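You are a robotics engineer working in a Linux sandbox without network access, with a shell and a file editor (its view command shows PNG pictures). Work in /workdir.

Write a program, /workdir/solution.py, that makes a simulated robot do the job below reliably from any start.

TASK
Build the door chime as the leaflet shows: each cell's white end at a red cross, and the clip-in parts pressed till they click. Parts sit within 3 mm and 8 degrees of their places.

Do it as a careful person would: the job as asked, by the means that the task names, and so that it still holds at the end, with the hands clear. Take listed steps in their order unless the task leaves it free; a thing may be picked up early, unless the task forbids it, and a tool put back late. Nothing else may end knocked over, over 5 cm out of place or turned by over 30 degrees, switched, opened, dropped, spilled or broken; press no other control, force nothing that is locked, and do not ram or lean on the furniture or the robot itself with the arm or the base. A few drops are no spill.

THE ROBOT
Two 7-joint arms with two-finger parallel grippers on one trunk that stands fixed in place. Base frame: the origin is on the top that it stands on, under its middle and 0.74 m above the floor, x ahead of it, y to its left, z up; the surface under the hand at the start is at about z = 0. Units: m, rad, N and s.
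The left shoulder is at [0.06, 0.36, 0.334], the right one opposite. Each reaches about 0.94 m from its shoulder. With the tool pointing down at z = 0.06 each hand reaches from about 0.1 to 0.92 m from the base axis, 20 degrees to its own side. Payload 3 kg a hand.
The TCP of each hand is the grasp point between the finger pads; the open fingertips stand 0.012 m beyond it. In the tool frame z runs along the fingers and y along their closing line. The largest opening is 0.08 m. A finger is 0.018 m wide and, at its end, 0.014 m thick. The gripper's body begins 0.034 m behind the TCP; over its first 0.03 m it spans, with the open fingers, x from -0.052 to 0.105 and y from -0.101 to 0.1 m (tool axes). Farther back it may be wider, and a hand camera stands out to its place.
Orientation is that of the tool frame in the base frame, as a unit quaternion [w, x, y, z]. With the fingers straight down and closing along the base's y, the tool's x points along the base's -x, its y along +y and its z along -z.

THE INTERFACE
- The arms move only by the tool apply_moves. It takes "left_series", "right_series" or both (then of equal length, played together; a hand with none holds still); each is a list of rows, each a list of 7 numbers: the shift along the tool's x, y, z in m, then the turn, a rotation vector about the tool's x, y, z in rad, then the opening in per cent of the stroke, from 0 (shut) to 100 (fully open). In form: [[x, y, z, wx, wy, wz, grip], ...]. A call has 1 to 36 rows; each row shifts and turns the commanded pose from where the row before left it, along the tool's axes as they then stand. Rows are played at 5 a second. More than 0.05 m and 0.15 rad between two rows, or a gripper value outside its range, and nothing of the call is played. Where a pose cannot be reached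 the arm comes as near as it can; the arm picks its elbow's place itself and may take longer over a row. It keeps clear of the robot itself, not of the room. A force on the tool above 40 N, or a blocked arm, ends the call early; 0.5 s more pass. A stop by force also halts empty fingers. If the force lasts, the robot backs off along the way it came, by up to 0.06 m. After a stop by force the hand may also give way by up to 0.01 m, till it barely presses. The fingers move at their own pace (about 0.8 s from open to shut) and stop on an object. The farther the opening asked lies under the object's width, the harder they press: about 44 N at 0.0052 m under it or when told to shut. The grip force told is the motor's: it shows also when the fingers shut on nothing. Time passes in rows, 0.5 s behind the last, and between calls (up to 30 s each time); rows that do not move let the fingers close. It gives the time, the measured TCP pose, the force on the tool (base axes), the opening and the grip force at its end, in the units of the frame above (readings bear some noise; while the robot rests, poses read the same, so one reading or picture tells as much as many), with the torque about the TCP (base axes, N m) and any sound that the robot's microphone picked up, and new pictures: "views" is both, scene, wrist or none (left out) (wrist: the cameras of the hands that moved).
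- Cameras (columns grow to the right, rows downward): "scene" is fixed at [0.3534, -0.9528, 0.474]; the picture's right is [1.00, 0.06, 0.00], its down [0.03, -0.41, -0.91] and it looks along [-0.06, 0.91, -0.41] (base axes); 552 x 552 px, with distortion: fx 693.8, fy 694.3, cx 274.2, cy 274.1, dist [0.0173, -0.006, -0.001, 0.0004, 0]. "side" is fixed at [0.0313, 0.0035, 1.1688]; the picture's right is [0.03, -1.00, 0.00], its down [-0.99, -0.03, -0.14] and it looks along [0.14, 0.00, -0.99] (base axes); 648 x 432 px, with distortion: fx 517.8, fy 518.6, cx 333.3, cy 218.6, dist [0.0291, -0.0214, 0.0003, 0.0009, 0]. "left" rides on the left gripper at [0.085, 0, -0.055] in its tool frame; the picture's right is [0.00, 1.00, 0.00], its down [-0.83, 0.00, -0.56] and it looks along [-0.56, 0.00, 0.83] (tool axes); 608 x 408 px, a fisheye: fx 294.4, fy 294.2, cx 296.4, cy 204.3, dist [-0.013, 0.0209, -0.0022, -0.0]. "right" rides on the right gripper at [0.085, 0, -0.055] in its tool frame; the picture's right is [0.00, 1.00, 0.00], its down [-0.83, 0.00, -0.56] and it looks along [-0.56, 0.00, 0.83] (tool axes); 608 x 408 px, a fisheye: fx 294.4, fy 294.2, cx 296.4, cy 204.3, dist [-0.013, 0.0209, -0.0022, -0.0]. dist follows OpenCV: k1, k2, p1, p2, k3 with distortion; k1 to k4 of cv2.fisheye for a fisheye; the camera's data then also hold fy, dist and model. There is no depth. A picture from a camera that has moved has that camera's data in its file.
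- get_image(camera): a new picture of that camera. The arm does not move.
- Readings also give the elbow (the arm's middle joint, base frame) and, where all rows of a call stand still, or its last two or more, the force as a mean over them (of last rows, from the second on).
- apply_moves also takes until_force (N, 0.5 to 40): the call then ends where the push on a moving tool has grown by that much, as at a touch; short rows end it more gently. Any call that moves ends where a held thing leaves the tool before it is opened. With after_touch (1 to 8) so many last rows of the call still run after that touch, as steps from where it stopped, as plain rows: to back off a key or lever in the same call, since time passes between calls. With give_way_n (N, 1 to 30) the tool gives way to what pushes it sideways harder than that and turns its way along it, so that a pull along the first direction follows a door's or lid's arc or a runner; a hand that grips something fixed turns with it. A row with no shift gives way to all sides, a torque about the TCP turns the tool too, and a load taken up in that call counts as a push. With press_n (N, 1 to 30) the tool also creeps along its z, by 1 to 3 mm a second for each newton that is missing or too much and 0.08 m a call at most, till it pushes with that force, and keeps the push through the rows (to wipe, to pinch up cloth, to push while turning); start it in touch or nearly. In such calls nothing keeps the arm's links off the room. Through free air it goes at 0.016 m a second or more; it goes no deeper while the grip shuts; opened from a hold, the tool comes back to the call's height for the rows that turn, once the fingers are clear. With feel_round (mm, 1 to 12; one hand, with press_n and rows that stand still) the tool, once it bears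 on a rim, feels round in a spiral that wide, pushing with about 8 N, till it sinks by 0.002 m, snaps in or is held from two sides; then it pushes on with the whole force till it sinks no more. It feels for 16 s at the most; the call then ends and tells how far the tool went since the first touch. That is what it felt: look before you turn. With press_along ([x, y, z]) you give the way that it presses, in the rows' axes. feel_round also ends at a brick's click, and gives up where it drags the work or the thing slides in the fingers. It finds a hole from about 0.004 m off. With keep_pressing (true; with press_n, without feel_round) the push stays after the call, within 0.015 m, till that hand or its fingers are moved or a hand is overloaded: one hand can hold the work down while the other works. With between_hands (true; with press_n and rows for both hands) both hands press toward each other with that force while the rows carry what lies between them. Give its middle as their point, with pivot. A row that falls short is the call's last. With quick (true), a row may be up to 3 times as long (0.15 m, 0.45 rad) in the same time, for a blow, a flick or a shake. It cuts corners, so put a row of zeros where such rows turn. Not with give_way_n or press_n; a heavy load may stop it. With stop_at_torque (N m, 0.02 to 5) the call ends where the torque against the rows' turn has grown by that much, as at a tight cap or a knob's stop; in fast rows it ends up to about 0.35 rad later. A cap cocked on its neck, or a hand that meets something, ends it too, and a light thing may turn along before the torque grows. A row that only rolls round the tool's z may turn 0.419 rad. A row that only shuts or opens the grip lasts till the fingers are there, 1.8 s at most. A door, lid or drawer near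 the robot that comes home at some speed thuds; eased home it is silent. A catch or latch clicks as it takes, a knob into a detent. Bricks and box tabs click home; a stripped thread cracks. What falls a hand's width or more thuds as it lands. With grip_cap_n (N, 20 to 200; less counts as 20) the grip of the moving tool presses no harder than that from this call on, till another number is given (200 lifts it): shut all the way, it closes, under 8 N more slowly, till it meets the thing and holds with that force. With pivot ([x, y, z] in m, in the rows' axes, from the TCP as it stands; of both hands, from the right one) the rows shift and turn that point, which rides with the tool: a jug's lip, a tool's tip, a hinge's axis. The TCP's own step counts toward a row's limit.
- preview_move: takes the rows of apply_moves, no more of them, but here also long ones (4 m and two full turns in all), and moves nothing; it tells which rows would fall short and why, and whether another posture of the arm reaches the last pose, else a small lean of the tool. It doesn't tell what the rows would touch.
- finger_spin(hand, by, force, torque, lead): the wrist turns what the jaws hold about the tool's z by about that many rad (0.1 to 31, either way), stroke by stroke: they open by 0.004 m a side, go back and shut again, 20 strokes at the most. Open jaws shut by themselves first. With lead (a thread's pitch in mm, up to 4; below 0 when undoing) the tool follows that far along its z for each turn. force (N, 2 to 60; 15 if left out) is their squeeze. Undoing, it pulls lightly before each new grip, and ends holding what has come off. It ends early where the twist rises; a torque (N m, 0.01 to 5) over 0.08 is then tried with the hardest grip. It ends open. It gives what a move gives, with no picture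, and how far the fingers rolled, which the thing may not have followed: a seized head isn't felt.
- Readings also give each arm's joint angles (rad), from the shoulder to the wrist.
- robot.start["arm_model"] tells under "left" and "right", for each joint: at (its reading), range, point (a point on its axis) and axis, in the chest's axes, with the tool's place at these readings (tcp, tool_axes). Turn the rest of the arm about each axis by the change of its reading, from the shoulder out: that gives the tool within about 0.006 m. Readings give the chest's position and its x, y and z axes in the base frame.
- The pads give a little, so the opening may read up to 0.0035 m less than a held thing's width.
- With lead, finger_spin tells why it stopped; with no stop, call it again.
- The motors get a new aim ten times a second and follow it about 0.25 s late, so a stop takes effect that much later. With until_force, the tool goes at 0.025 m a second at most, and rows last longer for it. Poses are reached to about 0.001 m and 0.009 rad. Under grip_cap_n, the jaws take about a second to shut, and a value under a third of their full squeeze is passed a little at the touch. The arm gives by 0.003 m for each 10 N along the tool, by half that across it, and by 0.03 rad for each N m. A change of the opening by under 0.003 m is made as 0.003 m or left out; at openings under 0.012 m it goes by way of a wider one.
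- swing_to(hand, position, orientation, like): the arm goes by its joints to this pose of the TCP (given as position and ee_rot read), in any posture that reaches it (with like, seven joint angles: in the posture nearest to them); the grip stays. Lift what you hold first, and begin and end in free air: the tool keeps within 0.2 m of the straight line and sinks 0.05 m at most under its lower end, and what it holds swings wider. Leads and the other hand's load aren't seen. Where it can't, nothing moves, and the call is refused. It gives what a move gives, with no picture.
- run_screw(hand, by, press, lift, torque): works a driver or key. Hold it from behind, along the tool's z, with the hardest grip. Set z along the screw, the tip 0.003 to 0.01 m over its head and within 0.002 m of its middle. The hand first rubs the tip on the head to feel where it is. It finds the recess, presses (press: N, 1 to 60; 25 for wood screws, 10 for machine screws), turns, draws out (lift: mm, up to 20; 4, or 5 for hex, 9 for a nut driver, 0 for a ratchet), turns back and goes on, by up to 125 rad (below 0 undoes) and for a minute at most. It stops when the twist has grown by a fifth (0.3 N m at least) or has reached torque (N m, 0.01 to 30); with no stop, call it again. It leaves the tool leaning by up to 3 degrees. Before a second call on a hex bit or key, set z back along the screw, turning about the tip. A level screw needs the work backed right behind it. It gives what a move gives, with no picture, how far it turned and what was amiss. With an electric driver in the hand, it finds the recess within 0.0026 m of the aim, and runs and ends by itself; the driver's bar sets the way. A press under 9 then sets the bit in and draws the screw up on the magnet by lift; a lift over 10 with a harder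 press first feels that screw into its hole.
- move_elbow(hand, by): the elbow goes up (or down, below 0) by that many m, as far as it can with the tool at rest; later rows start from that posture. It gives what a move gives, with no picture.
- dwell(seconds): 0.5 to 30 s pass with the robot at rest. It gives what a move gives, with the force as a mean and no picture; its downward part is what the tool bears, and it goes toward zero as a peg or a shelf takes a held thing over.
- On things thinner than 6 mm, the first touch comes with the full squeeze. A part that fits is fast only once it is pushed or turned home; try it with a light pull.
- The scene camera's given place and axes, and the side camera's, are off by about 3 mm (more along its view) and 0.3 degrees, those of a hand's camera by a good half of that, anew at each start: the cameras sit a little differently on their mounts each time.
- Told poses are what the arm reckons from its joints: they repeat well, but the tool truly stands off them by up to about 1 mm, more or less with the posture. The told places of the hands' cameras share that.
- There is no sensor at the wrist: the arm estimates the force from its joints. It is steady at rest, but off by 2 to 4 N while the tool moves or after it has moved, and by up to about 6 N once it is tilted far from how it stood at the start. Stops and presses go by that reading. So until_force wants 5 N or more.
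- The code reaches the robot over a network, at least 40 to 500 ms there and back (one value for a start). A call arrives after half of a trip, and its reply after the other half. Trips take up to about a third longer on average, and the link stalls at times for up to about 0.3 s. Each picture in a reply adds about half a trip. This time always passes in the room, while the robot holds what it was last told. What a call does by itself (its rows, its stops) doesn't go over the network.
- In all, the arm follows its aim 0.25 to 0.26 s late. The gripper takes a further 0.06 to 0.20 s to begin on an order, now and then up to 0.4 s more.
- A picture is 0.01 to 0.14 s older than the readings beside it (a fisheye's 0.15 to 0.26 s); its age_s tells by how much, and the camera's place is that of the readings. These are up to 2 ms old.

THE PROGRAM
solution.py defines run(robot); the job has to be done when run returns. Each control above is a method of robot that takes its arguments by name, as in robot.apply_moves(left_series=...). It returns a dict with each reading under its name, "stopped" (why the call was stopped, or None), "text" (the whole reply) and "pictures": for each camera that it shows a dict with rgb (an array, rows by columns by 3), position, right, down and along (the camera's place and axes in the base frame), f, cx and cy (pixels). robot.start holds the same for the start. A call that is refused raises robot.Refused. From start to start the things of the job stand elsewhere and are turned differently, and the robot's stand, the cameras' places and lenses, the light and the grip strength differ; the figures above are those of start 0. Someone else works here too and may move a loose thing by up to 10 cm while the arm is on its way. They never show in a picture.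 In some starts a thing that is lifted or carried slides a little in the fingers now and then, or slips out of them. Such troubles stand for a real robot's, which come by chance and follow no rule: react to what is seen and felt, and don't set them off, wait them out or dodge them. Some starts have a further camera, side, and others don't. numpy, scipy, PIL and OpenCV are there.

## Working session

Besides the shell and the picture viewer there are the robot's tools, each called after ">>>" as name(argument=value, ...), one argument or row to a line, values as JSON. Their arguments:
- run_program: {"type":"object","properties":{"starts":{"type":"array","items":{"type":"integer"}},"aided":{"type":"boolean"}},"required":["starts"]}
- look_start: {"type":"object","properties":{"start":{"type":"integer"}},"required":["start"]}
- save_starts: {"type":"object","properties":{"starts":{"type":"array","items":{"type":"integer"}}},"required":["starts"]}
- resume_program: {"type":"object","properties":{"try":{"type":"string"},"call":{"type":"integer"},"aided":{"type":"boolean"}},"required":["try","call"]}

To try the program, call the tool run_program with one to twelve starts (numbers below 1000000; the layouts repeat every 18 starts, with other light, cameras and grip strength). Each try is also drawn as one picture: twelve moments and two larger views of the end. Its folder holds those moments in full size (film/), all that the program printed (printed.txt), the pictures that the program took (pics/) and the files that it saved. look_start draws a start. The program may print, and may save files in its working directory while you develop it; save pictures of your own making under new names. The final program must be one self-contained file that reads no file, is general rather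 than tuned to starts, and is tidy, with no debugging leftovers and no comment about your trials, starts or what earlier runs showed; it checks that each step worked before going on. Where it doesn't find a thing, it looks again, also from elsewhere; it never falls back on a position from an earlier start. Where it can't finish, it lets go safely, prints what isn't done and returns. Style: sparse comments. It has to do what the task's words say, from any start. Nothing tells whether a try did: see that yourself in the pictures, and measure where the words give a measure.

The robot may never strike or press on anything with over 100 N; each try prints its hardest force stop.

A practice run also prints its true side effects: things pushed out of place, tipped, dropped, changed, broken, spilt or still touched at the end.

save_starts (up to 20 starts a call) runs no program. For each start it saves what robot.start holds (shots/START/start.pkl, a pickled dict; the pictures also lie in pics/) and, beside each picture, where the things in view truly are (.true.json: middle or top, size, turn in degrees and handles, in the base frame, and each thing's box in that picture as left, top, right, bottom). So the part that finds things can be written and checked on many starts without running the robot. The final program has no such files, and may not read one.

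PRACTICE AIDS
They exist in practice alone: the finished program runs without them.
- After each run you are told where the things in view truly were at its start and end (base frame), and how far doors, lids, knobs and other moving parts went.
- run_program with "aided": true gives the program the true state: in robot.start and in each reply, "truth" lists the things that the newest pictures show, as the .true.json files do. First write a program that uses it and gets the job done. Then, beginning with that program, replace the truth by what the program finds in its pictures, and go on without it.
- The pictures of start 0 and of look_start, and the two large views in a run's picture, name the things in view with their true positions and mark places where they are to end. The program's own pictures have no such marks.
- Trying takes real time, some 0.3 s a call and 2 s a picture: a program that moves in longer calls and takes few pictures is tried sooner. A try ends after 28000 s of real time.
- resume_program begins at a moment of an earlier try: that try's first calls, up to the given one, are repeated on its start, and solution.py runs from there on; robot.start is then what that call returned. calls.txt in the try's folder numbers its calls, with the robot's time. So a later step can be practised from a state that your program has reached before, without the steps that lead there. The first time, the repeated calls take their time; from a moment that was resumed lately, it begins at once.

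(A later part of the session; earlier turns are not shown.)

```bash
cd /workdir && grep -n "at part\|width\|taker\|stop:" runs/023_start78/log.txt | tail -24 | cut -c1-220; echo; grep -n "at part\|width\|taker\|stop:" runs/023_start70/log.txt | tail -24 | cut -c1-220; grep -n "z 9[0-9][0-9]\|z 8[0-9][0-9]" runs/023_start72/log.txt | cut -c1-400
```

```text
375:1033.5 at part [0.2 -0.5 0.0 mm | 0.2 0.3 -0.3 deg]
376:1035.0 width -0.0013
382:1052.1 at part [-0.2 0.3 -0.1 mm | 0.1 0.3 0.0 deg]
384:1053.6 width -0.001
389:1066.5    stop: stopped in row 18 (right hand): the force on the tool changed by as much as was asked; the commanded pose now lies on the row's line, as far along as the tool got | heard: None | F [-2.2, 0.0, 2.0] z 
391:1069.0    stop: stopped in row 8 (right hand): the force on the tool changed by as much as was asked; the commanded pose now lies on the row's line, as far along as the tool got | heard: snap | F [-1.4, -0.1, -1.7] z
398:1098.7 at part [0.3 0.1 0.8 mm | -0.1 -0.1 0.0 deg]
399:1100.0 width -0.0006
410:1140.3    stop: stopped in row 12 (right hand): the force on the tool changed by as much as was asked; the commanded pose now lies on the row's line, as far along as the tool got | heard: None | F [-1.1, 0.0, 0.6] z 
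411:1140.3 at part [0.2 0.9 3.2 mm | 0.4 -0.2 0.1 deg]
419:1189.6    stop: stopped in row 12 (right hand): the force on the tool changed by as much as was asked; the commanded pose now lies on the row's line, as far along as the tool got | heard: None | F [-2.1, 1.3, -0.4] z
420:1189.6 at part [0.1 0.2 3.2 mm | 0.1 0.0 0.3 deg]
428:1239.5    stop: stopped in row 12 (right hand): the force on the tool changed by as much as was asked; the commanded pose now lies on the row's line, as far along as the tool got | heard: None | F [-0.4, 0.9, 0.9] z 
429:1239.5 at part [0.7 0.2 3.1 mm | -0.2 0.1 0.1 deg]
444:1336.4    stop: stopped in row 12 (right hand): the force on the tool changed by as much as was asked; the commanded pose now lies on the row's line, as far along as the tool got | heard: None | F [-1.9, 1.7, 1.0] z 
445:1336.4 at part [-0.1 0.1 3.1 mm | -0.5 0.1 0.0 deg]
460:1426.9    stop: stopped in row 12 (right hand): the force on the tool changed by as much as was asked; the commanded pose now lies on the row's line, as far along as the tool got | heard: None | F [-0.1, 2.4, -0.9] z
461:1426.9 at part [0.2 0.8 3.0 mm | -0.2 0.1 -0.1 deg]
469:1480.1    stop: stopped in row 11 (right hand): the force on the tool changed by as much as was asked; the commanded pose now lies on the row's line, as far along as the tool got | heard: None | F [-0.7, 1.3, -0.6] z
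470:1480.1 at part [-0.3 1.1 3.4 mm | -0.0 -0.0 0.3 deg]
478:1504.9 at part [-0.4 -0.0 0.4 mm | 0.0 0.0 0.2 deg]
479:1506.3 width -0.0006
485:1525.8    stop: stopped in row 15 (left hand): the force on the tool changed by as much as was asked; the commanded pose now lies on the row's line, as far along as the tool got | heard: None | F [1.6, -1.3, -0.9] z 
489:1534.2    stop: stopped in row 15 (left hand): the force on the tool changed by as much as was asked; the commanded pose now lies on the row's line, as far along as the tool got | heard: None | F [3.8, -1.2, 0.2] z 5

463:1149.6 width -0.0011
468:1160.8    stop: stopped in row 17 (left hand): the force on the tool changed by as much as was asked; the commanded pose now lies on the row's line, as far along as the tool got | heard: snap | F [0.2, 0.8, 0.3] z 27
475:1182.9 at part [-0.6 -1.1 0.5 mm | 0.0 -0.3 0.4 deg]
476:1184.0 width -0.0005
490:1226.7 at part [0.3 0.3 0.1 mm | 0.0 0.0 0.3 deg]
491:1227.8 width -0.0006
500:1252.6    stop: stopped in row 15 (left hand): the force on the tool changed by as much as was asked; the commanded pose now lies on the row's line, as far along as the tool got | heard: None | F [0.6, 0.8, 1.6] z 56
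504:1279.0 at part [-0.2 -0.0 -0.3 mm | -0.3 0.2 0.0 deg]
505:1280.1 width -0.0007
506:1289.2    stop: stopped (right hand): the held thing left the tool; the commanded pose is now the measured one | heard: thud | F [-0.1, 0.6, 1.0] z 359.2 w 0.0
518:1326.8    stop: stopped in row 11 (left hand): the force on the tool passed its limit at 40 N (the readings are from after the stop); the commanded pose is now the measured one | heard: None | F [0.5, 0.2, 0.7] z 14.
519:1326.8 at part [-0.1 -0.1 2.7 mm | 0.2 0.4 0.1 deg]
527:1368.9    stop: stopped in row 11 (left hand): the force on the tool passed its limit at 40 N (the readings are from after the stop); the commanded pose is now the measured one | heard: None | F [0.5, 0.8, 1.3] z 14.
528:1368.9 at part [0.2 0.8 3.0 mm | 0.0 0.1 0.2 deg]
536:1415.6    stop: stopped in row 12 (left hand): the force on the tool changed by as much as was asked; the commanded pose now lies on the row's line, as far along as the tool got | heard: None | F [1.2, 1.0, 1.6] z 14
537:1415.6 at part [0.4 -0.7 2.8 mm | -0.1 0.0 0.1 deg]
545:1455.7    stop: stopped in row 12 (left hand): the force on the tool passed its limit at 40 N (the readings are from after the stop); the commanded pose is now the measured one | heard: None | F [1.9, 1.0, 1.1] z 14.
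546:1455.7 at part [0.3 -0.8 2.7 mm | -0.0 -0.1 0.1 deg]
554:1501.4    stop: stopped in row 12 (left hand): the force on the tool changed by as much as was asked; the commanded pose now lies on the row's line, as far along as the tool got | heard: None | F [1.0, 1.6, 2.5] z 14
555:1501.4 at part [0.6 0.0 2.6 mm | -0.2 -0.2 -0.2 deg]
563:1543.3    stop: stopped in row 12 (left hand): the force on the tool passed its limit at 40 N (the readings are from after the stop); the commanded pose is now the measured one | heard: None | F [0.9, 0.5, 0.2] z 14.
564:1543.3 at part [0.1 0.4 2.8 mm | 0.0 0.1 -0.2 deg]
572:1587.7    stop: stopped in row 12 (left hand): the force on the tool passed its limit at 40 N (the readings are from after the stop); the commanded pose is now the measured one | heard: None | F [2.3, 0.9, 1.1] z 14.
573:1587.7 at part [1.3 -0.3 3.4 mm | -0.2 0.1 0.0 deg]
440:1346.0    stop: stopped (right hand): the force on the tool passed its limit at 40 N (the readings are from after the stop); the commanded pose is now the measured one | heard: None | F [0.8, -0.2, 1.7] z 900.2 w 79.8
```

```bash
cd /workdir && cp -r src src_bak9 && cat > /tmp/e.py <<'EOF'
from ed import sub
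# --- chart
sub('c_xchart.py', '''def crossed(views, lines):
    """The ends of a line from what the views make of it: where their planes of sight cross."""
    origins, lines = np.array([view.pose[:3, 3] for view in views]), np.array(lines)
    normals = unit(np.cross(lines[:, :3, 0], lines[:, :3, 3] - origins))
''', '''def sight_plane(camera, line):
    """The normal of the plane through a camera and a frame's x axis."""
    return unit(np.cross(line[:3, 0], line[:3, 3] - camera[:3, 3]))


def levelled_about(place, along):
    """The frame with that x axis whose y axis is level."""
    level = unit(np.cross(EZ, along))
    return frame(place, np.c_[along, level, np.cross(along, level)])


def crossed(views, lines):
    """The ends of a line from what the views make of it: where their planes of sight cross."""
    origins, lines = np.array([view.pose[:3, 3] for view in views]), np.array(lines)
    normals = np.array([sight_plane(view.pose, line) for view, line in zip(views, lines)])
''')
sub('c_xchart.py', '''        along = unit(ends[1] - ends[0])
        level = unit(np.cross(EZ, along))
        middle = frame(ends.mean(0), np.c_[along, level, np.cross(along, level)])
    if not lying:
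        return np.mean(scores), middle @ under_top(kind)
    across = (edges[0] - edges[1]).mean(0)
    across -= along * (across @ along)
    upward = unit(across) * np.copysign(1, across[2])
    pose = frame(middle[:3, 3] - 1.5 * MM * EZ, np.c_[along, np.cross(upward, along), upward]) @ frame(-kind.centre)
    return np.mean(scores) * (0.02 < np.linalg.norm(across) < 0.032), pose
''', '''        middle = levelled_about(ends.mean(0), unit(ends[1] - ends[0]))
    if not lying:
        return np.mean(scores), middle @ under_top(kind)
    _, wide, high = (edges[0] - edges[1]).mean(0) @ middle[:3, :3]
    pose = shifted(middle, -MM * EZ) @ frame(axes=rot(np.arctan(-wide / high) * EX)) @ frame(-kind.centre)
    return np.mean(scores) * (0.02 < np.hypot(wide, high) < 0.032), pose


def face_up(kind, pose):
    """The same bar's pose with its y and z axes pointing up rather than down."""
    for axis in (1, 2):
        if pose[2, axis] < 0:
            pose = pose @ frame(kind.centre, rot(np.pi * np.eye(3)[3 - axis])) @ frame(-kind.centre)
    return pose


def flattened(kind, pose):
    """A bar's pose once it is rolled flat about its length."""
    return levelled_about(apply(pose, kind.centre), pose[:3, 0]) @ frame(axes=rot(np.pi / 2 * EX)) @ frame(-kind.centre)
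''')
# --- bench
sub('h_bench.py', "score, top = find_bar(views,", "score, top = find_top(views,")
sub('h_bench.py', '''    def notice_fallen_bar(self, view, kind, near):
        found = find_fallen_bar([view], kind, near, self.scene())
        if found and not self.misleads(apply(found[0], kind.centre)):
            self.loose.append(Part(kind, found[0], ASKEW))
''', '''    def worth_a_look(self, places):
        """Where on the table a fallen bar may lie."""
        x, y, _ = np.moveaxis(places - self.plate[:3, 3], -1, 0)
        return (np.abs(y) < 0.66) & (x < 0.45) & (places[..., 0] > 0) & ~self.misleads(places)

    def notice_fallen_bar(self, view, kind, near):
        score, middle = spot_bar(view, kind, near, self.scene(), self.worth_a_look)
        note('spot', score, middle[:3, 3], np.arctan2(middle[1, 0], middle[0, 0]) / DEG)
        if score > 0.5:
            self.loose.append(Part(kind, flattened(kind, middle @ frame(-kind.centre)), ASKEW))
''')
sub('h_bench.py', '''    def misleads(self, place):
        """Whether a closer look has twice found nothing there."""
        return sum(np.linalg.norm(place - other) < 0.03 for other in self.refuted) > 1
''', '''    def misleads(self, places):
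        """Whether a closer look has twice found nothing there."""
        return np.sum([np.linalg.norm((places - other)[..., :2], axis=-1) < 0.035 for other in self.refuted], 0) > 1
''')
# --- grips
sub('g_grips.py', '''def edge_grips(kind, pose):
    """Grips on the long edges of a bar that lies flat, near one end; the fingertips go well past it, or down to the table."""
    for opening, aside, across in itertools.product((0.04, 0.033), (0.062, 0.073, kind.body[0] - 0.009), (EZ, -EZ)):
        tips = frame(kind.centre, tool_axes(across, EY)) @ frame(aside * EX)
        depth = np.clip((pose @ tips)[2, 3] + 0.8 * MM, 2.3 * MM, 6 * MM)
        yield Grip(kind, tips @ frame((depth - FINGERTIP) * EZ), across, opening)
''', '''def edge_grips(kind, pose, asides, dips=(6 * MM,)):
    """Grips on the long edges of a bar that lies flat, aside from its middle; the fingertips dip past it, or down to the table."""
    for dip, opening, aside, across in itertools.product(dips, (0.04, 0.033), asides, (EZ, -EZ)):
        tips = frame(kind.centre, tool_axes(across, EY)) @ frame(aside * EX)
        depth = np.clip((pose @ tips)[2, 3] + 0.5 * MM, 2 * MM, dip)
        yield Grip(kind, tips @ frame((depth - FINGERTIP) * EZ), across, opening)
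''')
sub('g_grips.py', '''span(kind, across, pose[:3, :3]), min(opening, 0.08)
''', '''span(kind, across, pose[:3, :3]), min(opening, 0.08)
        self.least = max(self.width - 4 * MM, 0.5 * MM)
''')
# --- planner
sub('i_plan.py', '''    """One pick and one put: the arm, its grip, and the part's pose afterwards (seat: that pose on the plate)."""

    def __init__(self, arm, grip, pose, seat=None):
        self.arm, self.grip, self.pose, self.seat = arm, grip, pose, seat
''', '''    """One pick and one put: the arm, its grip, and the part's pose afterwards (seat: that pose on the plate).

    then: the move of the other arm, if that takes the part over instead."""

    def __init__(self, arm, grip, pose, seat=None, then=None):
        self.arm, self.grip, self.pose, self.seat, self.then = arm, grip, pose, seat, then
''')
sub('i_plan.py', '''        return (hand_boxes(grip.span + MM).carried(tool[None]).gaps(self.rooms[arm].detail).min() > 0
                and self.reaches(arm, tool, grip.opening))
''', '''        fingers = hand_boxes(grip.span + MM) + hand_boxes(grip.least)[4::4]
        return fingers.carried(tool[None]).gaps(self.rooms[arm].detail).min() > 0 and self.reaches(arm, tool, grip.opening)
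''')
sub('i_plan.py', '''                if self.reaches(arm, target @ hold, opening, 8 * MM):
                    yield target
''', '''                clear = bulk_box(self.kind.shape, target).gaps(self.rooms[arm].detail).min() > 8 * MM
                if clear and self.reaches(arm, target @ hold, opening, 8 * MM):
                    yield target

    def passings(self, pose):
        """Moves in which one arm lifts a flat bar near an end, for the other arm to take it by its faces and seat it."""
        grips = list(edge_grips(self.kind, pose, (0.062, 0.073, self.kind.body[0] - 0.009))) * (abs(pose[2, 2]) < 0.2)
        return (Move(giver, grip, move.pose, then=move) for move in self.last_moves for giver in [self.bench.other(move.arm)]
                for grip in grips if self.grasps(giver, pose, grip))

    def layings(self):
        """Moves that take a bar from above, however it leans, and lay it down where it can be passed from hand to hand."""
        kind, pose = self.kind, self.part.pose
        flat, dip = flattened(kind, pose), kind.body[2] * abs(pose[2, 2]) + 5 * MM
        asides = sorted(np.arange(0.005 - kind.body[0], kind.body[0], 0.01), key=abs)
        for grip in edge_grips(kind, flat, asides, (dip, 3.5 * MM)):
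            grip.least = 0.5 * MM if abs(pose[2, 2]) > 0.2 else grip.least
            for arm in self.bench.arms_for(flat[:3, 3]):
                if self.grasps(arm, flat, grip):
                    hold = grip.pose @ frame(-(FINGERTIP + (grip.pose[:3, 3] - kind.centre) @ grip.pose[:3, 2] - kind.body[1]) * EZ)
                    for target in self.puts(arm, flat @ grip.pose, hold, grip.opening, EY):
                        if any(self.passings(target)):
                            self.part.pose = flat
                            yield Move(arm, grip, target @ hold @ inverse(grip.pose))
''')
sub('i_plan.py', '''        return next(filter(None, (self.first_move(self.part.pose, spare) for spare in spares)), None)
''', '''        moves = filter(None, (self.first_move(self.part.pose, spare) for spare in spares))
        if self.kind in BARS and self.last_moves and not (self.part.on_edge and self.part.sigma is ON_TABLE):
            moves = itertools.chain(moves, self.passings(self.part.pose), self.layings())
        return next(moves, None)
''')
EOF
python /tmp/e.py && sed -n '/^class Planner/,$p' src/i_plan.py | head -5
```

```text
class Planner:
    """Finds moves for a part. shunned: (arm, tool pose) pairs that are not to be used; easy: in easy postures only."""

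    def __init__(self, bench, part, shunned=(), easy=False):
        self.bench, self.part, self.kind, self.shunned, self.easy = bench, part, part.kind, shunned, easy
```

```bash
cd /workdir && cat > /tmp/e.py <<'EOF'
from ed import sub
sub('i_plan.py', '''                    hold = grip.pose @ frame(-(FINGERTIP + (grip.pose[:3, 3] - kind.centre) @ grip.pose[:3, 2] - kind.body[1]) * EZ)
                    for target in self.puts(arm, flat @ grip.pose, hold, grip.opening, EY):
                        if any(self.passings(target)):
                            self.part.pose = flat
                            yield Move(arm, grip, target @ hold @ inverse(grip.pose))
''', '''                    depth = -apply(grip.pose, FINGERTIP * EZ)[1]
                    for target in self.puts(arm, flat @ grip.pose, shifted(grip.pose, depth * EY), grip.opening, EY):
                        if any(self.passings(target)):
                            self.part.pose = flat
                            yield Move(arm, grip, shifted(target, depth * EZ))
''')
sub('i_plan.py', "upright = pose[2, 2] > (0.8 if self.kind in BARS else 0.95)", "upright = pose[2, 2] > (0.9 if self.kind in BARS else 0.95)")
sub('i_plan.py', "if self.last_moves else ()", "if self.last_moves and not self.part.fallen else ()")
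sub('h_bench.py', '''        return self.kind in BARS and self.pose[2, 2] > 0.8
''', '''        return self.kind in BARS and self.pose[2, 2] > 0.9

    @property
    def fallen(self):
        return self.kind in BARS and not self.on_edge
''')
sub('j_work.py', '''ACROSS = (((0.22, 0), (0.28, 0), (0.24, -20)), ((0.22, 50), (0.3, 55), (0.24, 35)))
''', '''ACROSS = ((0.22, 0), (0.22, 50), (0.28, 0), (0.3, 55), (0.24, 35), (0.24, -20), (0.3, 20), (0.42, 20))
''')
sub('j_work.py', '''    def look(self, point, stances=CLOSE, unlike=(), arms=None, facing=None):
        """A view of a point from one of the stances (distance, lean), from another side than the given views.

        facing: the heading along which, or against which, the camera had best look."""
        def outlooks():
            hand = hand_boxes(0.08)
            for (distance, lean), arm in itertools.product(stances, arms or self.arms_for(point)):
                room, away = self.room(arm, planning=True), point - arm.chain.base[:3, 3]
                handy = np.arctan2(away[1], away[0]) if arm.parked() else heading(arm.pose)
                handy = handy if facing is None else facing + np.pi * round((handy - facing) / np.pi)
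                for turn in np.radians([0, 30, -30, 60, -60, 90, -90, 135, -135, 180]):
                    tool = aimed(point, distance, lean, handy + turn)
                    fresh = all(gap(tool, view.tool)[1] > 1.0 for view in unlike)
                    fresh &= len(unlike) != 1 or abs(np.sin(heading(tool) - heading(unlike[0].tool))) > 0.6
                    if fresh and room.tool_gaps(tool[None], hand)[0] > 0.02 and entries(room, tool, 0.0, hand, easy=True):
                        yield arm, tool
                        break
''', '''    def look(self, point, stances=CLOSE, unlike=(), arms=None, across=None):
        """A view of a point from one of the stances (distance, lean), from another side than the given views.

        across: the frame of a bar, across whose length the camera is to look."""
        def fresh(tool, view):
            if across is not None:
                return np.linalg.norm(np.cross(sight_plane(tool @ CAMERA, across), sight_plane(view.pose, across))) > 0.42
            return gap(tool, view.tool)[1] > 1.0 and (len(unlike) > 1 or abs(np.sin(heading(tool) - heading(view.tool))) > 0.6)

        def outlooks():
            hand = hand_boxes(0.08)
            turns = (0, 30, -30, 60, -60, 90, -90, 135, -135, 180) if across is None else (0, 180, 30, -30, 150, -150, 55, -55, 125, -125)
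            for (distance, lean), arm in itertools.product(stances, arms or self.arms_for(point)):
                room, away = self.room(arm, planning=True), point - arm.chain.base[:3, 3]
                handy = np.arctan2(away[1], away[0]) if arm.parked() else heading(arm.pose)
                handy = handy if across is None else heading(across) + np.pi * (np.floor((handy - heading(across)) / np.pi) + 0.5)
                for turn in np.radians(turns):
                    tool = aimed(point, distance, lean, handy + turn)
                    if (all(fresh(tool, view) for view in unlike) and room.tool_gaps(tool[None], hand)[0] > 0.02
                            and entries(room, tool, 0.0, hand, easy=True)):
                        yield arm, tool
                        break
''')
sub('j_work.py', '''            quality, top = find_bar([view], kind, chart''', '''            quality, top = find_top([view], kind, chart''')
sub('j_work.py', '''self.scene(part), part.sigma, (8, 4, 2))
            found = quality > 0.5
''', '''self.scene(part), ON_TABLE if part.fallen else part.sigma, (8, 4, 2))
            found = quality > 0.5
''')
sub('j_work.py', '''            part.pose = pose
        return found

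    def inspect_bar(self, part):
        """Measures a bar: in one view if it stands as it stood, else in two views across it. Tells whether it is there."""
''', '''            part.pose = pose
        return found or part.fallen

    def inspect_bar(self, part):
        """Measures a bar: in one view if it stands as it stood, else in several views across it. Tells whether it is there."""
''')
sub('j_work.py', '''        facing = np.arctan2(part.pose[0, 0], -part.pose[1, 0])
        views = [self.look(part.centre, stances + CLOSE, facing=facing) for stances in ACROSS]
        found = find_fallen_bar(views, part.kind, part.centre, self.scene(part))
        if found:
            part.pose, part.sigma = found
        return found is not None
''', '''        kind, scene, views = part.kind, self.scene(part), []
        best = (0.3, levelled_about(part.centre, part.pose[:3, 0]))
        while len(views) < 2 or (len(views) < 4 and best[0] > 0.4):
            views.append(self.look(best[1][:3, 3], ACROSS, views[-1:] + views[-2:-1] * (len(views) == 2), across=best[1]))
            best = max(best, spot_bar(views[-1], kind, best[1][:3, 3], scene, self.worth_a_look), key=lambda option: option[0])
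            score, pose = max((measure_bar(views, kind, best[1], scene, lying) for lying in (True, False)), key=lambda option: option[0])
            note('bar', best[0], best[1][:3, 3], score, pose is not None and (apply(pose, kind.centre), pose[2, 0] / DEG, pose[2, 2]))
            if score > 0.5:
                part.pose, part.sigma = face_up(kind, pose), ASKEW
                if part.fallen:
                    part.pose = face_up(kind, fit(views, kind.shape, part.pose, scene, ASKEW)[0])
                if apply(part.pose, kind.shape.corners)[:, 2].max() < 7 * MM:
                    part.pose = kind.resting(EY, np.arctan2(*part.pose[1::-1, 0]), part.centre)
                note('bar pose', part.centre, np.arctan2(*part.pose[1::-1, 0]) / DEG, part.pose[2, 0] / DEG, part.pose[2, 2])
                return True
        return False
''')
sub('j_work.py', '''        goal = part.pose @ grip.pose
        arm.lower(goal)
        note('at part', step_between(goal, arm.pose))
        if gap(arm.pose, goal)[0] > 2.5 * MM:
            raise Trouble(f"the fingers met something on their way to the {part.kind.name}")
        arm.opening = 0.0
        view = arm.glide([arm.pose], look=exactly and part.kind not in BARS)
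''', '''        goal = part.pose @ grip.pose
        on_table = {"press_n": 6} if goal[2, 3] < FINGERTIP + 0.5 * MM else {}
        arm.lower(shifted(goal, 2.5 * MM * EZ) if on_table else goal)
        if on_table and gap(arm.pose, goal)[0] < 5 * MM:
            arm.glide(6 * [arm.pose], **on_table)
        note('at part', step_between(goal, arm.pose))
        if gap(arm.pose, goal)[0] > 2.5 * MM:
            raise Trouble(f"the fingers met something on their way to the {part.kind.name}")
        arm.opening = 0.0
        view = arm.glide([arm.pose], look=exactly and part.kind not in BARS)
''')
sub('j_work.py', "if not max(grip.width - 4 * MM, 0.5 * MM) < arm.width < widest:", "if not grip.least < arm.width < widest:")
sub('j_work.py', '''        part.pose, part.sigma, part.checked = levelled(part.kind, part.pose, pose), ON_TABLE, as_planned
''', '''        part.pose, part.sigma, part.checked = levelled(part.kind, part.pose, pose), ON_TABLE, as_planned and not part.fallen
''')
sub('j_work.py', '''    def hand_over(self, part, place):
        """One hand lifts a fallen bar by its edges, and the other takes it by its faces; gives the move that is left."""
        planner, kind = Planner(self, part), part.kind
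        options = [(move, grip) for move in planner.seatings(place) for grip in edge_grips(kind, part.pose)
                   if planner.reaches(self.other(move.arm), part.pose @ grip.pose, grip.opening, 0.5 * MM)]
        if not options:
            raise Trouble(f"no hand gets at the fallen {kind.name}")
        move, grip = options[(part.setbacks - 1) % len(options)]
        giver, taker = self.other(move.arm), move.arm
        side = np.sign(giver.chain.base[1, 3])
        self.pick(giver, part, grip)
        self.go(giver''', '''    def hand_over(self, giver, move):
        """The move's arm takes a bar by its faces out of the hand that holds it by its edges."""
        taker, part, kind, side = move.arm, giver.held, giver.held.kind, np.sign(giver.chain.base[1, 3])
        self.go(giver''')
sub('j_work.py', '''        giver.leave(0.05)
        return move
''', '''        giver.leave(0.05)
''')
sub('j_work.py', '''        if kind in BARS and not part.on_edge:
            move = self.hand_over(part, place)
        else:
            move = self.plan(part, place, shunned)
            if move is None:
                return False
            note('move', kind.name, move.arm.side, part.centre, up_axis(part.pose), '->', move.pose[:3, 3], up_axis(move.pose), move.seat is not None)
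            self.pick(move.arm, part, move.grip, exactly=move.seat is not None)
''', '''        move = self.plan(part, place, shunned)
        if move is None:
            return False
        note('move', kind.name, move.arm.side, part.centre, up_axis(part.pose), '->', move.pose[:3, 3], up_axis(move.pose), move.seat is not None, move.then is not None)
        self.pick(move.arm, part, move.grip, exactly=move.seat is not None)
        if move.then:
            self.hand_over(move.arm, move.then)
            move = move.then
''')
sub('f_move.py', '''        return np.all(room.arm_gaps(path, hand) > least) and room.tool_gaps(chain.links(path)[:, 7], load).min() > margin
''', '''        tools = chain.links(path)[:, 7]
        return tools[:, 2, 3].max() < ceiling and np.all(room.arm_gaps(path, hand) > least) and room.tool_gaps(tools, load).min() > margin
''')
sub('f_move.py', '''    margin, *least = np.min([(0.03, 0.01, BERTH + 0.01), 0.8 * gaps, gaps - 2 * MM], 0)
''', '''    margin, *least = np.min([(0.03, 0.01, BERTH + 0.01), 0.8 * gaps, gaps - 2 * MM], 0)
    ceiling = max(chain.links(ends)[:, 7, 2, 3].max() + 0.05, 0.65)
''')
EOF
python /tmp/e.py && ./build.sh exp/log.py && sed -n 425,441p runs/023_start72/log.txt | cut -c1-200
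```

```text
2374 solution.py
1293.2   [v124] left real 5612 cpu 101
1293.2 fallen 0.498 False <0 0.238> (365.4 182.9 153.3 mm) 9.49
1293.2 PRINT the long tone bar is not where it was; trying again
1298.0   [v125] left real 5627 cpu 103
1298.0 fallen 0.722 True <0.745> (317.6 286.3 25.0 mm) 6.21e-15
1309.7   [v126] right real 5656 cpu 104
1323.0   [v127] left real 5688 cpu 104
1323.0 fallen 0.556 False <1.32e-05 0.25> (354.9 274.1 120.7 mm) 10.5
1323.0 PRINT the long tone bar is not where it was; trying again
1328.3   [v128] left real 5704 cpu 106
1328.3 fallen 0.729 True <0.751> (318.2 286.6 25.0 mm) 6.21e-15
1332.1   [v129] left real 5715 cpu 108
1332.1 fallen 0.697 True <0.722> (319.7 286.1 25.0 mm) 1.24e-15
1335.2   [v130] left real 5725 cpu 109
1335.2 fallen 0.323 True <0.374> (329.1 288.9 25.0 mm) 1.24e-15
1346.0    stop: stopped (right hand): the force on the tool passed its limit at 40 N (the readings are from after the stop); the commanded pose is now the measured one | heard: None | F [0.8, -0.2, 1.
1346.0     ! swing_clear raised the right arm stopped: stopped (right hand): the force on the tool passed its limit at 40 N (the readings are from after the stop); the commanded pose is now the measur
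```

```bash
cd /workdir && cat > /tmp/e.py <<'EOF'
from ed import sub
sub('c_xchart.py', "pose = shifted(middle, -MM * EZ) @ frame(axes", "pose = middle @ frame(axes")
sub('g_grips.py', "(pose @ tips)[2, 3] + 0.5 * MM, 2 * MM, dip)", "(pose @ tips)[2, 3] + MM, 2.5 * MM, dip)")
sub('j_work.py', '''        on_table = {"press_n": 6} if goal[2, 3] < FINGERTIP + 0.5 * MM else {}
        arm.lower(shifted(goal, 2.5 * MM * EZ) if on_table else goal)
        if on_table and gap(arm.pose, goal)[0] < 5 * MM:
            arm.glide(6 * [arm.pose], **on_table)
''', '''        to_table = goal[2, 3] < FINGERTIP + MM
        arm.lower(shifted(goal, 4 * MM * EZ * to_table))
        if to_table and gap(arm.pose, goal)[0] < 6.5 * MM:
            arm.glide(line(arm.pose, goal, 0.5 * MM))
''')
sub('j_work.py', '''        while len(views) < 2 or (len(views) < 4 and best[0] > 0.4):
            views.append(self.look(best[1][:3, 3], ACROSS, views[-1:] + views[-2:-1] * (len(views) == 2), across=best[1]))
            best = max(best, spot_bar(views[-1], kind, best[1][:3, 3], scene, self.worth_a_look), key=lambda option: option[0])
            score, pose = max((measure_bar(views, kind, best[1], scene, lying) for lying in (True, False)), key=lambda option: option[0])
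            note('bar', best[0], best[1][:3, 3], score, pose is not None and (apply(pose, kind.centre), pose[2, 0] / DEG, pose[2, 2]))
            if score > 0.5:
                part.pose, part.sigma = face_up(kind, pose), ASKEW
                if part.fallen:
                    part.pose = face_up(kind, fit(views, kind.shape, part.pose, scene, ASKEW)[0])
                if apply(part.pose, kind.shape.corners)[:, 2].max() < 7 * MM:
                    part.pose = kind.resting(EY, np.arctan2(*part.pose[1::-1, 0]), part.centre)
                note('bar pose', part.centre, np.arctan2(*part.pose[1::-1, 0]) / DEG, part.pose[2, 0] / DEG, part.pose[2, 2])
                return True
        return False
''', '''        with contextlib.suppress(Trouble):
            while len(views) < 2 or (len(views) < 4 and best[0] > 0.4):
                views.append(self.look(best[1][:3, 3], ACROSS, views[-2:], across=best[1]))
                best = max(best, spot_bar(views[-1], kind, best[1][:3, 3], scene, self.worth_a_look), key=lambda option: option[0])
                note('bar', best[0], best[1][:3, 3], heading(best[1]) / DEG)
                pose = bar_pose(views, kind, best[1], scene) if len(views) > 1 else None
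                if pose is not None:
                    part.pose, part.sigma = pose, ASKEW
                    note('bar pose', part.centre, np.arctan2(*part.pose[1::-1, 0]) / DEG, part.pose[2, 0] / DEG, part.pose[2, 2])
                    return True
        return False
''')
open('/workdir/src/c_xchart.py','a').write('''

def bar_pose(views, kind, middle, scene):
    """The pose of a bar that lies or stands about that frame at its middle, or None."""
    score, pose = max((measure_bar(views, kind, middle, scene, lying) for lying in (True, False)), key=lambda option: option[0])
    note('   measured', score, pose is not None and (apply(pose, kind.centre), pose[2, 0] / DEG, pose[2, 2]))
    if score < 0.5:
        return None
    if pose[2, 2] < 0.9:
        fitted, quality = fit(views, kind.shape, pose, scene, ASKEW)
        pose = fitted if quality > 0.4 else pose
    if apply(pose, kind.shape.corners)[:, 2].max() < 7 * MM:
        return kind.resting(EY, np.arctan2(pose[1, 0], pose[0, 0]), apply(pose, kind.centre))
    return face_up(kind, pose)
''')
EOF
python /tmp/e.py && ./build.sh exp/log.py && cat > fb4.py <<'EOF'
from fb3 import *
import S
S.note=lambda *a: print('     ',a)
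for run,fs,k,near in CASES:
    kind=BARS[k]; vs=[loadv(f'runs/023_start{run}/v{f:03d}.pkl') for f in fs]; t=time.time(); scene=sc(vs[0],kind)
    top=max([spot_bar(v,kind,np.array(near),scene,lambda p:True) for v in vs],key=lambda o:o[0])[1]
    n=[sight_plane(v.pose,top) for v in vs]
    p=bar_pose(vs,kind,top,scene); print(run,fs,'cross %.2f'%np.linalg.norm(np.cross(*n)),desc(kind,p),'t %.1f'%(time.time()-t))
EOF
export OMP_NUM_THREADS=1; python fb4.py | grep -v measured & (ONLY="[8,9,10,11,12,13]" NOSAVE=1 python fake.py 3 b 1); wait
```

```text
2385 solution.py
72 (123, 124) cross 0.60 [322.4 293.6   1.5] yaw 90.3 pitch 0.0 roll 90.0 t 4.3
72 (126, 127) cross 0.57 [322.3 293.    1.5] yaw 90.1 pitch 0.0 roll 90.0 t 3.2
76 (135, 136) cross 0.74 [513.6 225.6   1.5] yaw 46.2 pitch 0.0 roll 90.0 t 3.3
76 (139, 141) cross 0.19 False t 2.8
76 (138, 139) cross 0.28 False t 2.9
73 (162, 163) cross 0.74 [295.5 216.   30.6] yaw -90.9 pitch -0.6 roll 88.0 t 4.2
78 (119, 120) cross 0.76 [358.6 194.5   1.5] yaw 7.5 pitch 0.0 roll 90.0 t 3.7
70 (146, 147) cross 0.77 [394.4 250.2  16.3] yaw 110.4 pitch -0.2 roll 88.7 t 3.4
70 (155, 156) cross 0.71 [224.5 174.4   1.5] yaw 138.1 pitch 0.0 roll 90.0 t 4.4
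81 (150, 151) cross 0.69 [485.7 244.1  15.6] yaw 83.1 pitch -0.4 roll 88.1 t 3.0
89 (154, 155) cross 0.75 [485.2 251.1  16.3] yaw -93.0 pitch -0.0 roll 78.4 t 3.0
87 (139, 140) cross 0.69 [415.5 261.4   3.9] yaw 47.7 pitch 1.8 roll 87.5 t 3.4
82 (112, 113) cross 0.27 False t 2.7
85 (138, 139) cross 0.75 [460.3 201.9  15.3] yaw 90.9 pitch -0.2 roll 88.0 t 5.0
59 (172, 173) cross 0.44 [294.4 220.5  30.7] yaw 89.7 pitch -0.0 roll 0.0 t 6.4
73 (167, 168) cross 0.65 [493.4 480.1  27.1] yaw 73.0 pitch 0.0 roll 0.0 t 4.5
the long tone bar did not come along; trying againTraceback (most recent call last):
  File "/workdir/fake.py", line 235, in <module>
    S.run(r)
    ~~~~~^^^
  File "/tmp/fk/3b1/S.py", line 2321, in run
    builder.install(*builder.steps_left()[0])
    ~~~~~~~~~~~~~~~^^^^^^^^^^^^^^^^^^^^^^^^^^
  File "/tmp/fk/3b1/S.py", line 2290, in install
    if self.advance(kind, place, shunned):
       ~~~~~~~~~~~~^^^^^^^^^^^^^^^^^^^^^^
  File "/tmp/fk/3b1/S.py", line 2266, in advance
    move = self.plan(part, place, shunned)
  File "/tmp/fk/3b1/S.py", line 2247, in plan
    move = planner.toward(place)
  File "/tmp/fk/3b1/S.py", line 2370, in outer
    result = inner(self, *a, **k)
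  File "/tmp/fk/3b1/S.py", line 1770, in toward
    moves = itertools.chain(moves, self.passings(self.part.pose), self.layings())
                                   ~~~~~~~~~~~~~^^^^^^^^^^^^^^^^
  File "/tmp/fk/3b1/S.py", line 1744, in passings
    grips = list(edge_grips(self.kind, pose, (0.062, 0.073, self.kind.body[0] - 0.009))) * (abs(pose[2, 2]) < 0.2)
            ~~~~~~~~~~~~~~~~~~~~~~~~~~~~~~~~~~~~~~~~~~~~~~~~~~~~~~~~~~~~~~~~~~~~~~~~~~~~~^~~~~~~~~~~~~~~~~~~~~~~~~
TypeError: can't multiply sequence by non-int of type 'numpy.bool'
```

```bash
cd /workdir && python - <<'EOF'
from ed import sub
sub('i_plan.py', '''        grips = list(edge_grips(self.kind, pose, (0.062, 0.073, self.kind.body[0] - 0.009))) * (abs(pose[2, 2]) < 0.2)
''','''        grips = list(edge_grips(self.kind, pose, (0.062, 0.073, self.kind.body[0] - 0.009))) if abs(pose[2, 2]) < 0.25 else []
''')
sub('i_plan.py', "0.5 * MM if abs(pose[2, 2]) > 0.2 else", "0.5 * MM if abs(pose[2, 2]) > 0.25 else")
EOF
export OMP_NUM_THREADS=1; python fb4.py | sed 's/np.float64//g; s/array//g' | cut -c1-200 & (ONLY="[8,9,10,11,12,13]" NOSAVE=1 python fake.py 3 b 1); wait
```

```text
      ('   measured', np.float32(0.96994865), (([0.32, 0.29, 0.  ]), (0.6093412006864132), (0.039326621101119334)))
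72 (123, 124) cross 0.60 [322.4 293.6   1.5] yaw 90.3 pitch 0.0 roll 90.0 t 3.6
      ('   measured', np.float32(0.97401476), (([0.32, 0.29, 0.  ]), (0.20993171801645086), (0.0369244993973258)))
72 (126, 127) cross 0.57 [322.3 293.    1.5] yaw 90.1 pitch 0.0 roll 90.0 t 3.2
      ('   measured', np.float32(0.92743045), (([0.51, 0.23, 0.  ]), (-0.7298355374259641), (0.0004701030327603976)))
76 (135, 136) cross 0.74 [513.6 225.6   1.5] yaw 46.2 pitch 0.0 roll 90.0 t 3.3
      ('   measured', 0.0, False)
76 (139, 141) cross 0.19 False t 2.8
      ('   measured', 0.0, False)
76 (138, 139) cross 0.28 False t 3.0
      ('   measured', np.float32(0.77227354), (([0.3 , 0.22, 0.03]), (-2.1106798544389975), (0.2830403687650424)))
73 (162, 163) cross 0.74 [295.5 216.   30.6] yaw -90.9 pitch -0.6 roll 88.0 t 3.8
      ('   measured', np.float32(0.9817408), (([0.36, 0.19, 0.  ]), (-0.1368921463402433), (0.05260695398457738)))
78 (119, 120) cross 0.76 [358.6 194.5   1.5] yaw 7.5 pitch 0.0 roll 90.0 t 3.3
      ('   measured', np.float32(0.99127716), (([0.39, 0.25, 0.02]), (-0.002680433816141716), (5.110677696123237e-05)))
70 (146, 147) cross 0.77 [394.4 250.2  16.3] yaw 110.4 pitch -0.2 roll 88.7 t 3.4
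      ('   measured', np.float32(0.9905858), (([0.22, 0.17, 0.  ]), (-0.7697755171923067), (0.02893652093824987)))
70 (155, 156) cross 0.71 [224.5 174.4   1.5] yaw 138.1 pitch 0.0 roll 90.0 t 3.3
      ('   measured', np.float32(0.93753827), (([0.49, 0.24, 0.02]), (-0.4472701966019744), (1.50105737890284e-05)))
81 (150, 151) cross 0.69 [485.7 244.1  15.6] yaw 83.1 pitch -0.4 roll 88.1 t 3.2
      ('   measured', np.float32(0.93673414), (([0.48, 0.25, 0.02]), (-9.939233379573489e-15), (0.04740572310922306)))
89 (154, 155) cross 0.75 [485.2 251.1  16.3] yaw -93.0 pitch -0.0 roll 78.4 t 3.3
      ('   measured', np.float32(0.9842943), (([0.42, 0.26, 0.01]), (1.887007972625066), (0.02829556632665131)))
87 (139, 140) cross 0.69 [415.5 261.4   3.9] yaw 47.7 pitch 1.8 roll 87.5 t 3.5
      ('   measured', 0.0, False)
82 (112, 113) cross 0.27 False t 2.7
      ('   measured', np.float32(0.9836331), (([0.46, 0.2 , 0.02]), (3.72721251734006e-14), (1.3877787807713845e-15)))
85 (138, 139) cross 0.75 [460.3 201.9  15.3] yaw 90.9 pitch -0.2 roll 88.0 t 2.9
      ('   measured', np.float32(0.96018434), (([0.29, 0.22, 0.03]), (-3.4787316828507205e-14), (0.99999999999275)))
59 (172, 173) cross 0.44 [294.4 220.5  30.7] yaw 89.7 pitch -0.0 roll 0.0 t 4.4
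      ('   measured', np.float32(0.91762847), (([0.49, 0.48, 0.03]), (1.987846675914697e-14), (0.9999999999927499)))
73 (167, 168) cross 0.65 [493.4 480.1  27.1] yaw 73.0 pitch 0.0 roll 0.0 t 3.2
the long tone bar did not come along; trying again
the short tone bar did not come along; trying again
The door chime is built.
RESULT 3 b 1 seated 6 clock 690 real 75 {'refused': 6, 'preview': 1, 'again': 2, 'COLLISION': 1, 'FALL': 2, '[v': 71}
```

```bash
cd /workdir && python - <<'EOF'
from ed import sub
sub('c_xchart.py', '''    if pose[2, 2] < 0.9:
        fitted, quality = fit(views, kind.shape, pose, scene, ASKEW)
        pose = fitted if quality > 0.4 else pose
''','''    if pose[2, 2] < 0.3:
        pose = flattened(kind, pose)
        fitted, quality = fit(views, kind.shape, pose, scene, (8 * MM, 6 * MM, 8 * MM, FIXED, 0.2, 0.2), axes=pose[:3, :3])
        pose = fitted if quality > 0.4 else pose
''')
EOF
export OMP_NUM_THREADS=1; python fb4.py | grep -v measured | cut -c1-200; grep -v "swing\|\[v" /tmp/fk/3b1/log.txt | awk '$1>300' | cut -c1-170 | head -90
```

```text
72 (123, 124) cross 0.60 [322.  293.8   1.5] yaw 90.6 pitch 0.0 roll 90.0 t 3.1
72 (126, 127) cross 0.57 [322.2 292.9   1.5] yaw 90.2 pitch 0.0 roll 90.0 t 2.8
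76 (135, 136) cross 0.74 [513.6 225.7   1.5] yaw 46.3 pitch 0.0 roll 90.0 t 3.1
76 (139, 141) cross 0.19 False t 2.6
76 (138, 139) cross 0.28 False t 2.8
73 (162, 163) cross 0.74 [295.1 217.   31. ] yaw 88.5 pitch -0.1 roll 90.0 t 5.0
78 (119, 120) cross 0.76 [358.6 194.4   1.5] yaw 7.5 pitch 0.0 roll 90.0 t 4.3
70 (146, 147) cross 0.77 [394.4 250.   16.6] yaw -69.5 pitch -0.1 roll 90.0 t 3.3
70 (155, 156) cross 0.71 [224.6 174.5   1.5] yaw 137.9 pitch 0.0 roll 90.0 t 3.4
81 (150, 151) cross 0.69 [485.7 244.1  15.7] yaw 83.1 pitch -0.4 roll 90.0 t 3.1
89 (154, 155) cross 0.75 [484.4 251.3  14.4] yaw -93.0 pitch -0.0 roll 90.0 t 3.1
87 (139, 140) cross 0.69 [415.5 261.4   3.8] yaw -132.3 pitch -1.9 roll 90.0 t 3.4
82 (112, 113) cross 0.27 False t 2.2
85 (138, 139) cross 0.75 [460.2 202.   15.6] yaw 90.7 pitch -0.3 roll 90.0 t 2.9
59 (172, 173) cross 0.44 [294.4 220.5  30.7] yaw 89.7 pitch -0.0 roll 0.0 t 4.2
73 (167, 168) cross 0.65 [493.4 480.1  27.1] yaw 73.0 pitch 0.0 roll 0.0 t 3.2
 300.1 width -0.00186
 300.1 hold [0.2 0.4 0.0 mm | -0.0 -0.0 0.0 deg] 1
 307.8 hold [0.0 -0.0 -0.0 mm | 0.0 0.0 -0.0 deg] 0.913
 307.8 plate [0.6 0.3 0.3 mm | 0.0 0.0 -0.0 deg] 0.869
 311.7    stop: force | heard: None | F [0.0, 0.0, 0.0] z 30.5 w 14.1
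 311.7 push 15 [0.0 -0.0 2.5 mm | 0.0 0.0 -0.0 deg] False
 311.7       FAKE released in seat bar mount perched
 315.3 plate [0.0 -0.0 0.2 mm | 0.0 0.0 -0.0 deg] 0.853
 315.3       FAKE touch bar mount
 318.7    stop: force | heard: None | F [0.0, 0.0, 0.0] z 44.4 w 0.0
 318.7 push 15 [-0.0 -0.0 2.1 mm | -0.0 -0.0 0.0 deg] False
 318.7       FAKE touch bar mount
 319.7    stop: force | heard: None | F [0.0, 0.0, 0.0] z 44.4 w 0.0
 319.7 push 26 [-0.0 -0.0 2.1 mm | -0.0 -0.0 0.0 deg] False
 319.7       FAKE pressed bar mount
 319.7       FAKE touch bar mount
 320.9    stop: force | heard: snap | F [0.0, 0.0, 0.0] z 42.3 w 0.0
 320.9 push 37 [0.0 -0.0 0.0 mm | -0.0 -0.0 0.0 deg] True
 336.2 inspect bar mount <bar mount (1 0 0) 1 0.376 0.161 False>
 336.2     . toward  cpu 3.33 True
 347.5 move bar mount right (127.0 261.0 8.0 mm) (1 0 0) -> (344.2 450.0 8.0 mm) (1 0 0) False False
 347.5    preview would fall short: another posture
 356.1 locate [-0.6 0.2 0.0 mm | 0.0 0.0 -0.3 deg] 1
 359.1 at part [-0.0 0.0 -0.0 mm | -0.0 -0.0 -0.0 deg]
 359.1       FAKE grasp bar mount pad 0.51
 360.7 width -0.00146
 370.2    refused right [0.71, 0.67, 0.49, -1.66, -0.24, 2.68, -0.31] [1.13, 1.09, 0.15, -1.09, -0.52, 2.74, 0.54] meets itself
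 372.0    refused right [0.92, 0.88, 0.32, -1.38, -0.38, 2.71, 0.11] [1.13, 1.09, 0.15, -1.09, -0.52, 2.74, 0.54] meets itself
 373.5    refused right [1.03, 0.98, 0.23, -1.24, -0.45, 2.73, 0.33] [1.13, 1.09, 0.15, -1.09, -0.52, 2.74, 0.54] meets itself
 373.5    refused right [1.03, 0.98, 0.23, -1.24, -0.45, 2.73, 0.33] [1.03, 1.09, 0.31, -1.09, -0.73, 2.68, 0.62] meets itself
 373.5    refused right [1.03, 0.98, 0.23, -1.24, -0.45, 2.73, 0.33] [1.03, 1.09, 0.31, -1.09, -0.73, 2.68, 0.62] meets itself
 373.5    refused right [1.03, 0.98, 0.23, -1.24, -0.45, 2.73, 0.33] [1.03, 1.03, 0.27, -1.16, -0.59, 2.71, 0.47] meets itself
 382.5 put [0.0 0.0 -0.0 mm | 0.0 -0.0 -0.0 deg]
 384.7 move bar mount left (350.0 460.0 8.0 mm) (1 0 0) -> (450.0 540.0 0.0 mm) (0 0 1) False False
 398.6 locate [0.4 -0.1 -0.0 mm | 0.0 0.0 -0.3 deg] 1
 401.6 at part [-0.0 -0.0 -0.0 mm | 0.0 0.0 -0.0 deg]
 401.6       FAKE grasp bar mount pad 0.39
 403.2 width -0.000722
 411.0       FAKE touch table
 414.0    stop: force | heard: None | F [0.0, 0.0, 0.0] z 20.8 w 17.3
 414.0 put [-0.0 -0.0 0.5 mm | 0.0 0.0 -0.0 deg]
 416.2 move bar mount left (450.0 540.0 11.5 mm) (0 0 1) -> (395.6 66.7 7.0 mm) (0 0 1) True False
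 419.9 locate [-0.4 0.0 0.0 mm | -0.0 -0.0 -0.1 deg] 1
 423.1 at part [-0.0 -0.0 -0.0 mm | -0.0 -0.0 -0.0 deg]
 423.1       FAKE grasp bar mount pad 0.82
 425.1 width -0.0019
 425.1 hold [0.2 0.4 0.0 mm | -0.0 -0.0 0.0 deg] 1
 432.8 hold [0.0 -0.0 -0.0 mm | -0.0 0.0 -0.0 deg] 0.87
 432.8 plate [-0.5 0.0 -0.2 mm | 0.0 0.0 0.0 deg] 0.838
 436.7    stop: force | heard: None | F [0.0, 0.0, 0.0] z 30.5 w 14.1
 436.7 push 15 [0.0 0.0 2.5 mm | -0.0 -0.0 0.0 deg] False
 436.7       FAKE released in seat bar mount perched
 440.3 plate [0.0 -0.0 -0.2 mm | 0.0 0.0 0.0 deg] 0.829
 440.3       FAKE touch bar mount
 443.8    stop: force | heard: None | F [0.0, 0.0, 0.0] z 44.4 w 0.0
 443.8 push 15 [-0.0 0.0 2.1 mm | -0.0 0.0 -0.0 deg] False
 443.8       FAKE touch bar mount
 444.8    stop: force | heard: None | F [0.0, 0.0, 0.0] z 44.4 w 0.0
 444.8 push 26 [-0.0 0.0 2.1 mm | -0.0 0.0 -0.0 deg] False
 444.8       FAKE pressed bar mount
 444.8       FAKE touch bar mount
 446.0    stop: force | heard: snap | F [0.0, 0.0, 0.0] z 42.3 w 0.0
 446.0 push 37 [0.0 0.0 0.0 mm | -0.0 0.0 -0.0 deg] True
 449.4 locate [0.5 1.7 0.0 mm | 0.0 0.0 0.0 deg] 0.956
 449.4 move long tone bar left (450.5 305.7 19.0 mm) (0 0 1) -> (295.0 20.1 18.0 mm) (0 0 1) True False
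 456.7 locate [-0.8 -1.0 0.0 mm | 0.0 0.0 -0.2 deg] 1
 460.8 at part [0.0 0.0 -0.0 mm | 0.0 -0.0 0.0 deg]
 460.8       FAKE grasp long tone bar pad 0.45
 462.4 width -0.00158
 462.4       FAKE FALL long tone bar 0.0435
 463.6    stop: the held thing left the tool | heard: thud | F [0.0, 0.0, 0.0] z 73.5 w 0.0
 463.6 PRINT the long tone bar did not come along; trying again
 467.9 spot 0.331 (301.9 127.5 20.0 mm) 2
 476.0 spot 0.585 (313.6 419.6 20.0 mm) 132
 483.1 bar 0.915 (300.9 432.5 20.0 mm) 130
 487.8 bar 0.935 (295.9 424.4 20.0 mm) 130
 487.8    measured 0.99 <(296.6 429.9 1.6 mm) -0.256 0.000862>
 487.8 bar pose (296.9 429.7 1.5 mm) 130 0 0
 487.8 move long tone bar right (296.9 429.7 1.5 mm) (0 1 0) -> (295.0 20.1 18.0 mm) (0 0 1) False True
 506.0 locate [0.2 0.3 0.0 mm | -0.0 -0.0 -0.1 deg] 1
 509.0       FAKE COLLISION table (344.1 374.2 11.7 mm)
 511.6 at part [-0.0 0.0 -0.0 mm | 0.0 -0.0 0.0 deg]
 511.6       FAKE grasp long tone bar pad 0.18
 513.2 width -0.000736
 537.4 taker [0.0 -0.0 0.0 mm | 0.0 0.0 0.0 deg]
 537.4       FAKE grasp long tone bar pad 0.45
 539.0 taker 0.00245 0.0253
 556.5 plate [0.1 -0.1 -0.2 mm | -0.0 0.0 -0.0 deg] 0.934
 560.5 bar down [-0.0 -0.0 6.0 mm | -0.0 -0.0 -0.0 deg]
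 560.5       FAKE released in seat long tone bar seated
```

```bash
cd /workdir && cat pd.py
```

```text
"""planner test for dropped parts: python pd.py range"""
from pt import *
def case(seed):
    rng=np.random.default_rng(seed); b=bench(seed%18); n=rng.integers(12)
    for kind,place in STEPS[:n]:
        c=[p for p in b.loose if p.kind is kind]
        if c: b.loose.remove(c[0])
        b.seated.append((kind,place))
    kind,place=STEPS[n]; c=[p for p in b.loose if p.kind is kind]
    part=c[0] if c else Part(kind,kind.resting(EZ,0,np.array([.4,0,0]))); b.loose+=[] if c else [part]; part.checked=True
    others=sum([bulk_box(o.kind.shape,o.pose) for o in b.loose if o is not part]+b.holders,bulk_box(PLATE,b.plate)+TRUNK+leaflet_boxes(b.leaflet))
    ends=[part.centre,b.plate[:3,3]]+b.spots(b.room(b.arms[0]),part.centre)[:2]
    while True:
        i,j=rng.choice(4,2,replace=False); at=ends[i]+(ends[j]-ends[i])*rng.random()+rng.normal(0,.07,3)
        up=kind.rests[rng.integers(len(kind.rests))]; q=kind.resting(up,rng.uniform(0,7),at)
        if bulk_box(kind.shape,q).gaps(others).min()>.002 and abs(at[1]-b.plate[1,3])<.68: break
    part.pose=q; t=time.process_time(); out=''; c0=part.centre
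    for n in range(8):
        pl=Planner(b,part,easy=True); m=pl.toward(place)
        if not m: pl=Planner(b,part); m=pl.toward(place); out+='*'
        if not m:
            near=sorted([(round(o.distance(part.centre)*1e3),o.kind.name) for o in b.loose if o is not part])[:1]
            out+=' FAIL seatings %d trunk %.0f leaflet %.0f plate %.0f holder %.0f near %s'%(len(pl.last_moves),*[x.distances(part.centre[None]).min()*1e3 for x in(TRUNK,leaflet_boxes(b.leaflet),bulk_box(PLATE,b.plate),sum(b.holders[1:],b.holders[0]))],near); break
        part.pose=m.pose; out+='m'
        if m.seat is not None: break
    return '%d %s %s %s %s cpu %.0f'%(seed,kind.name,up.astype(int),(c0[:2]*1e3).round(),out,time.process_time()-t)
if __name__=='__main__':
    for s in eval(sys.argv[1]): print(case(s),flush=True)
```

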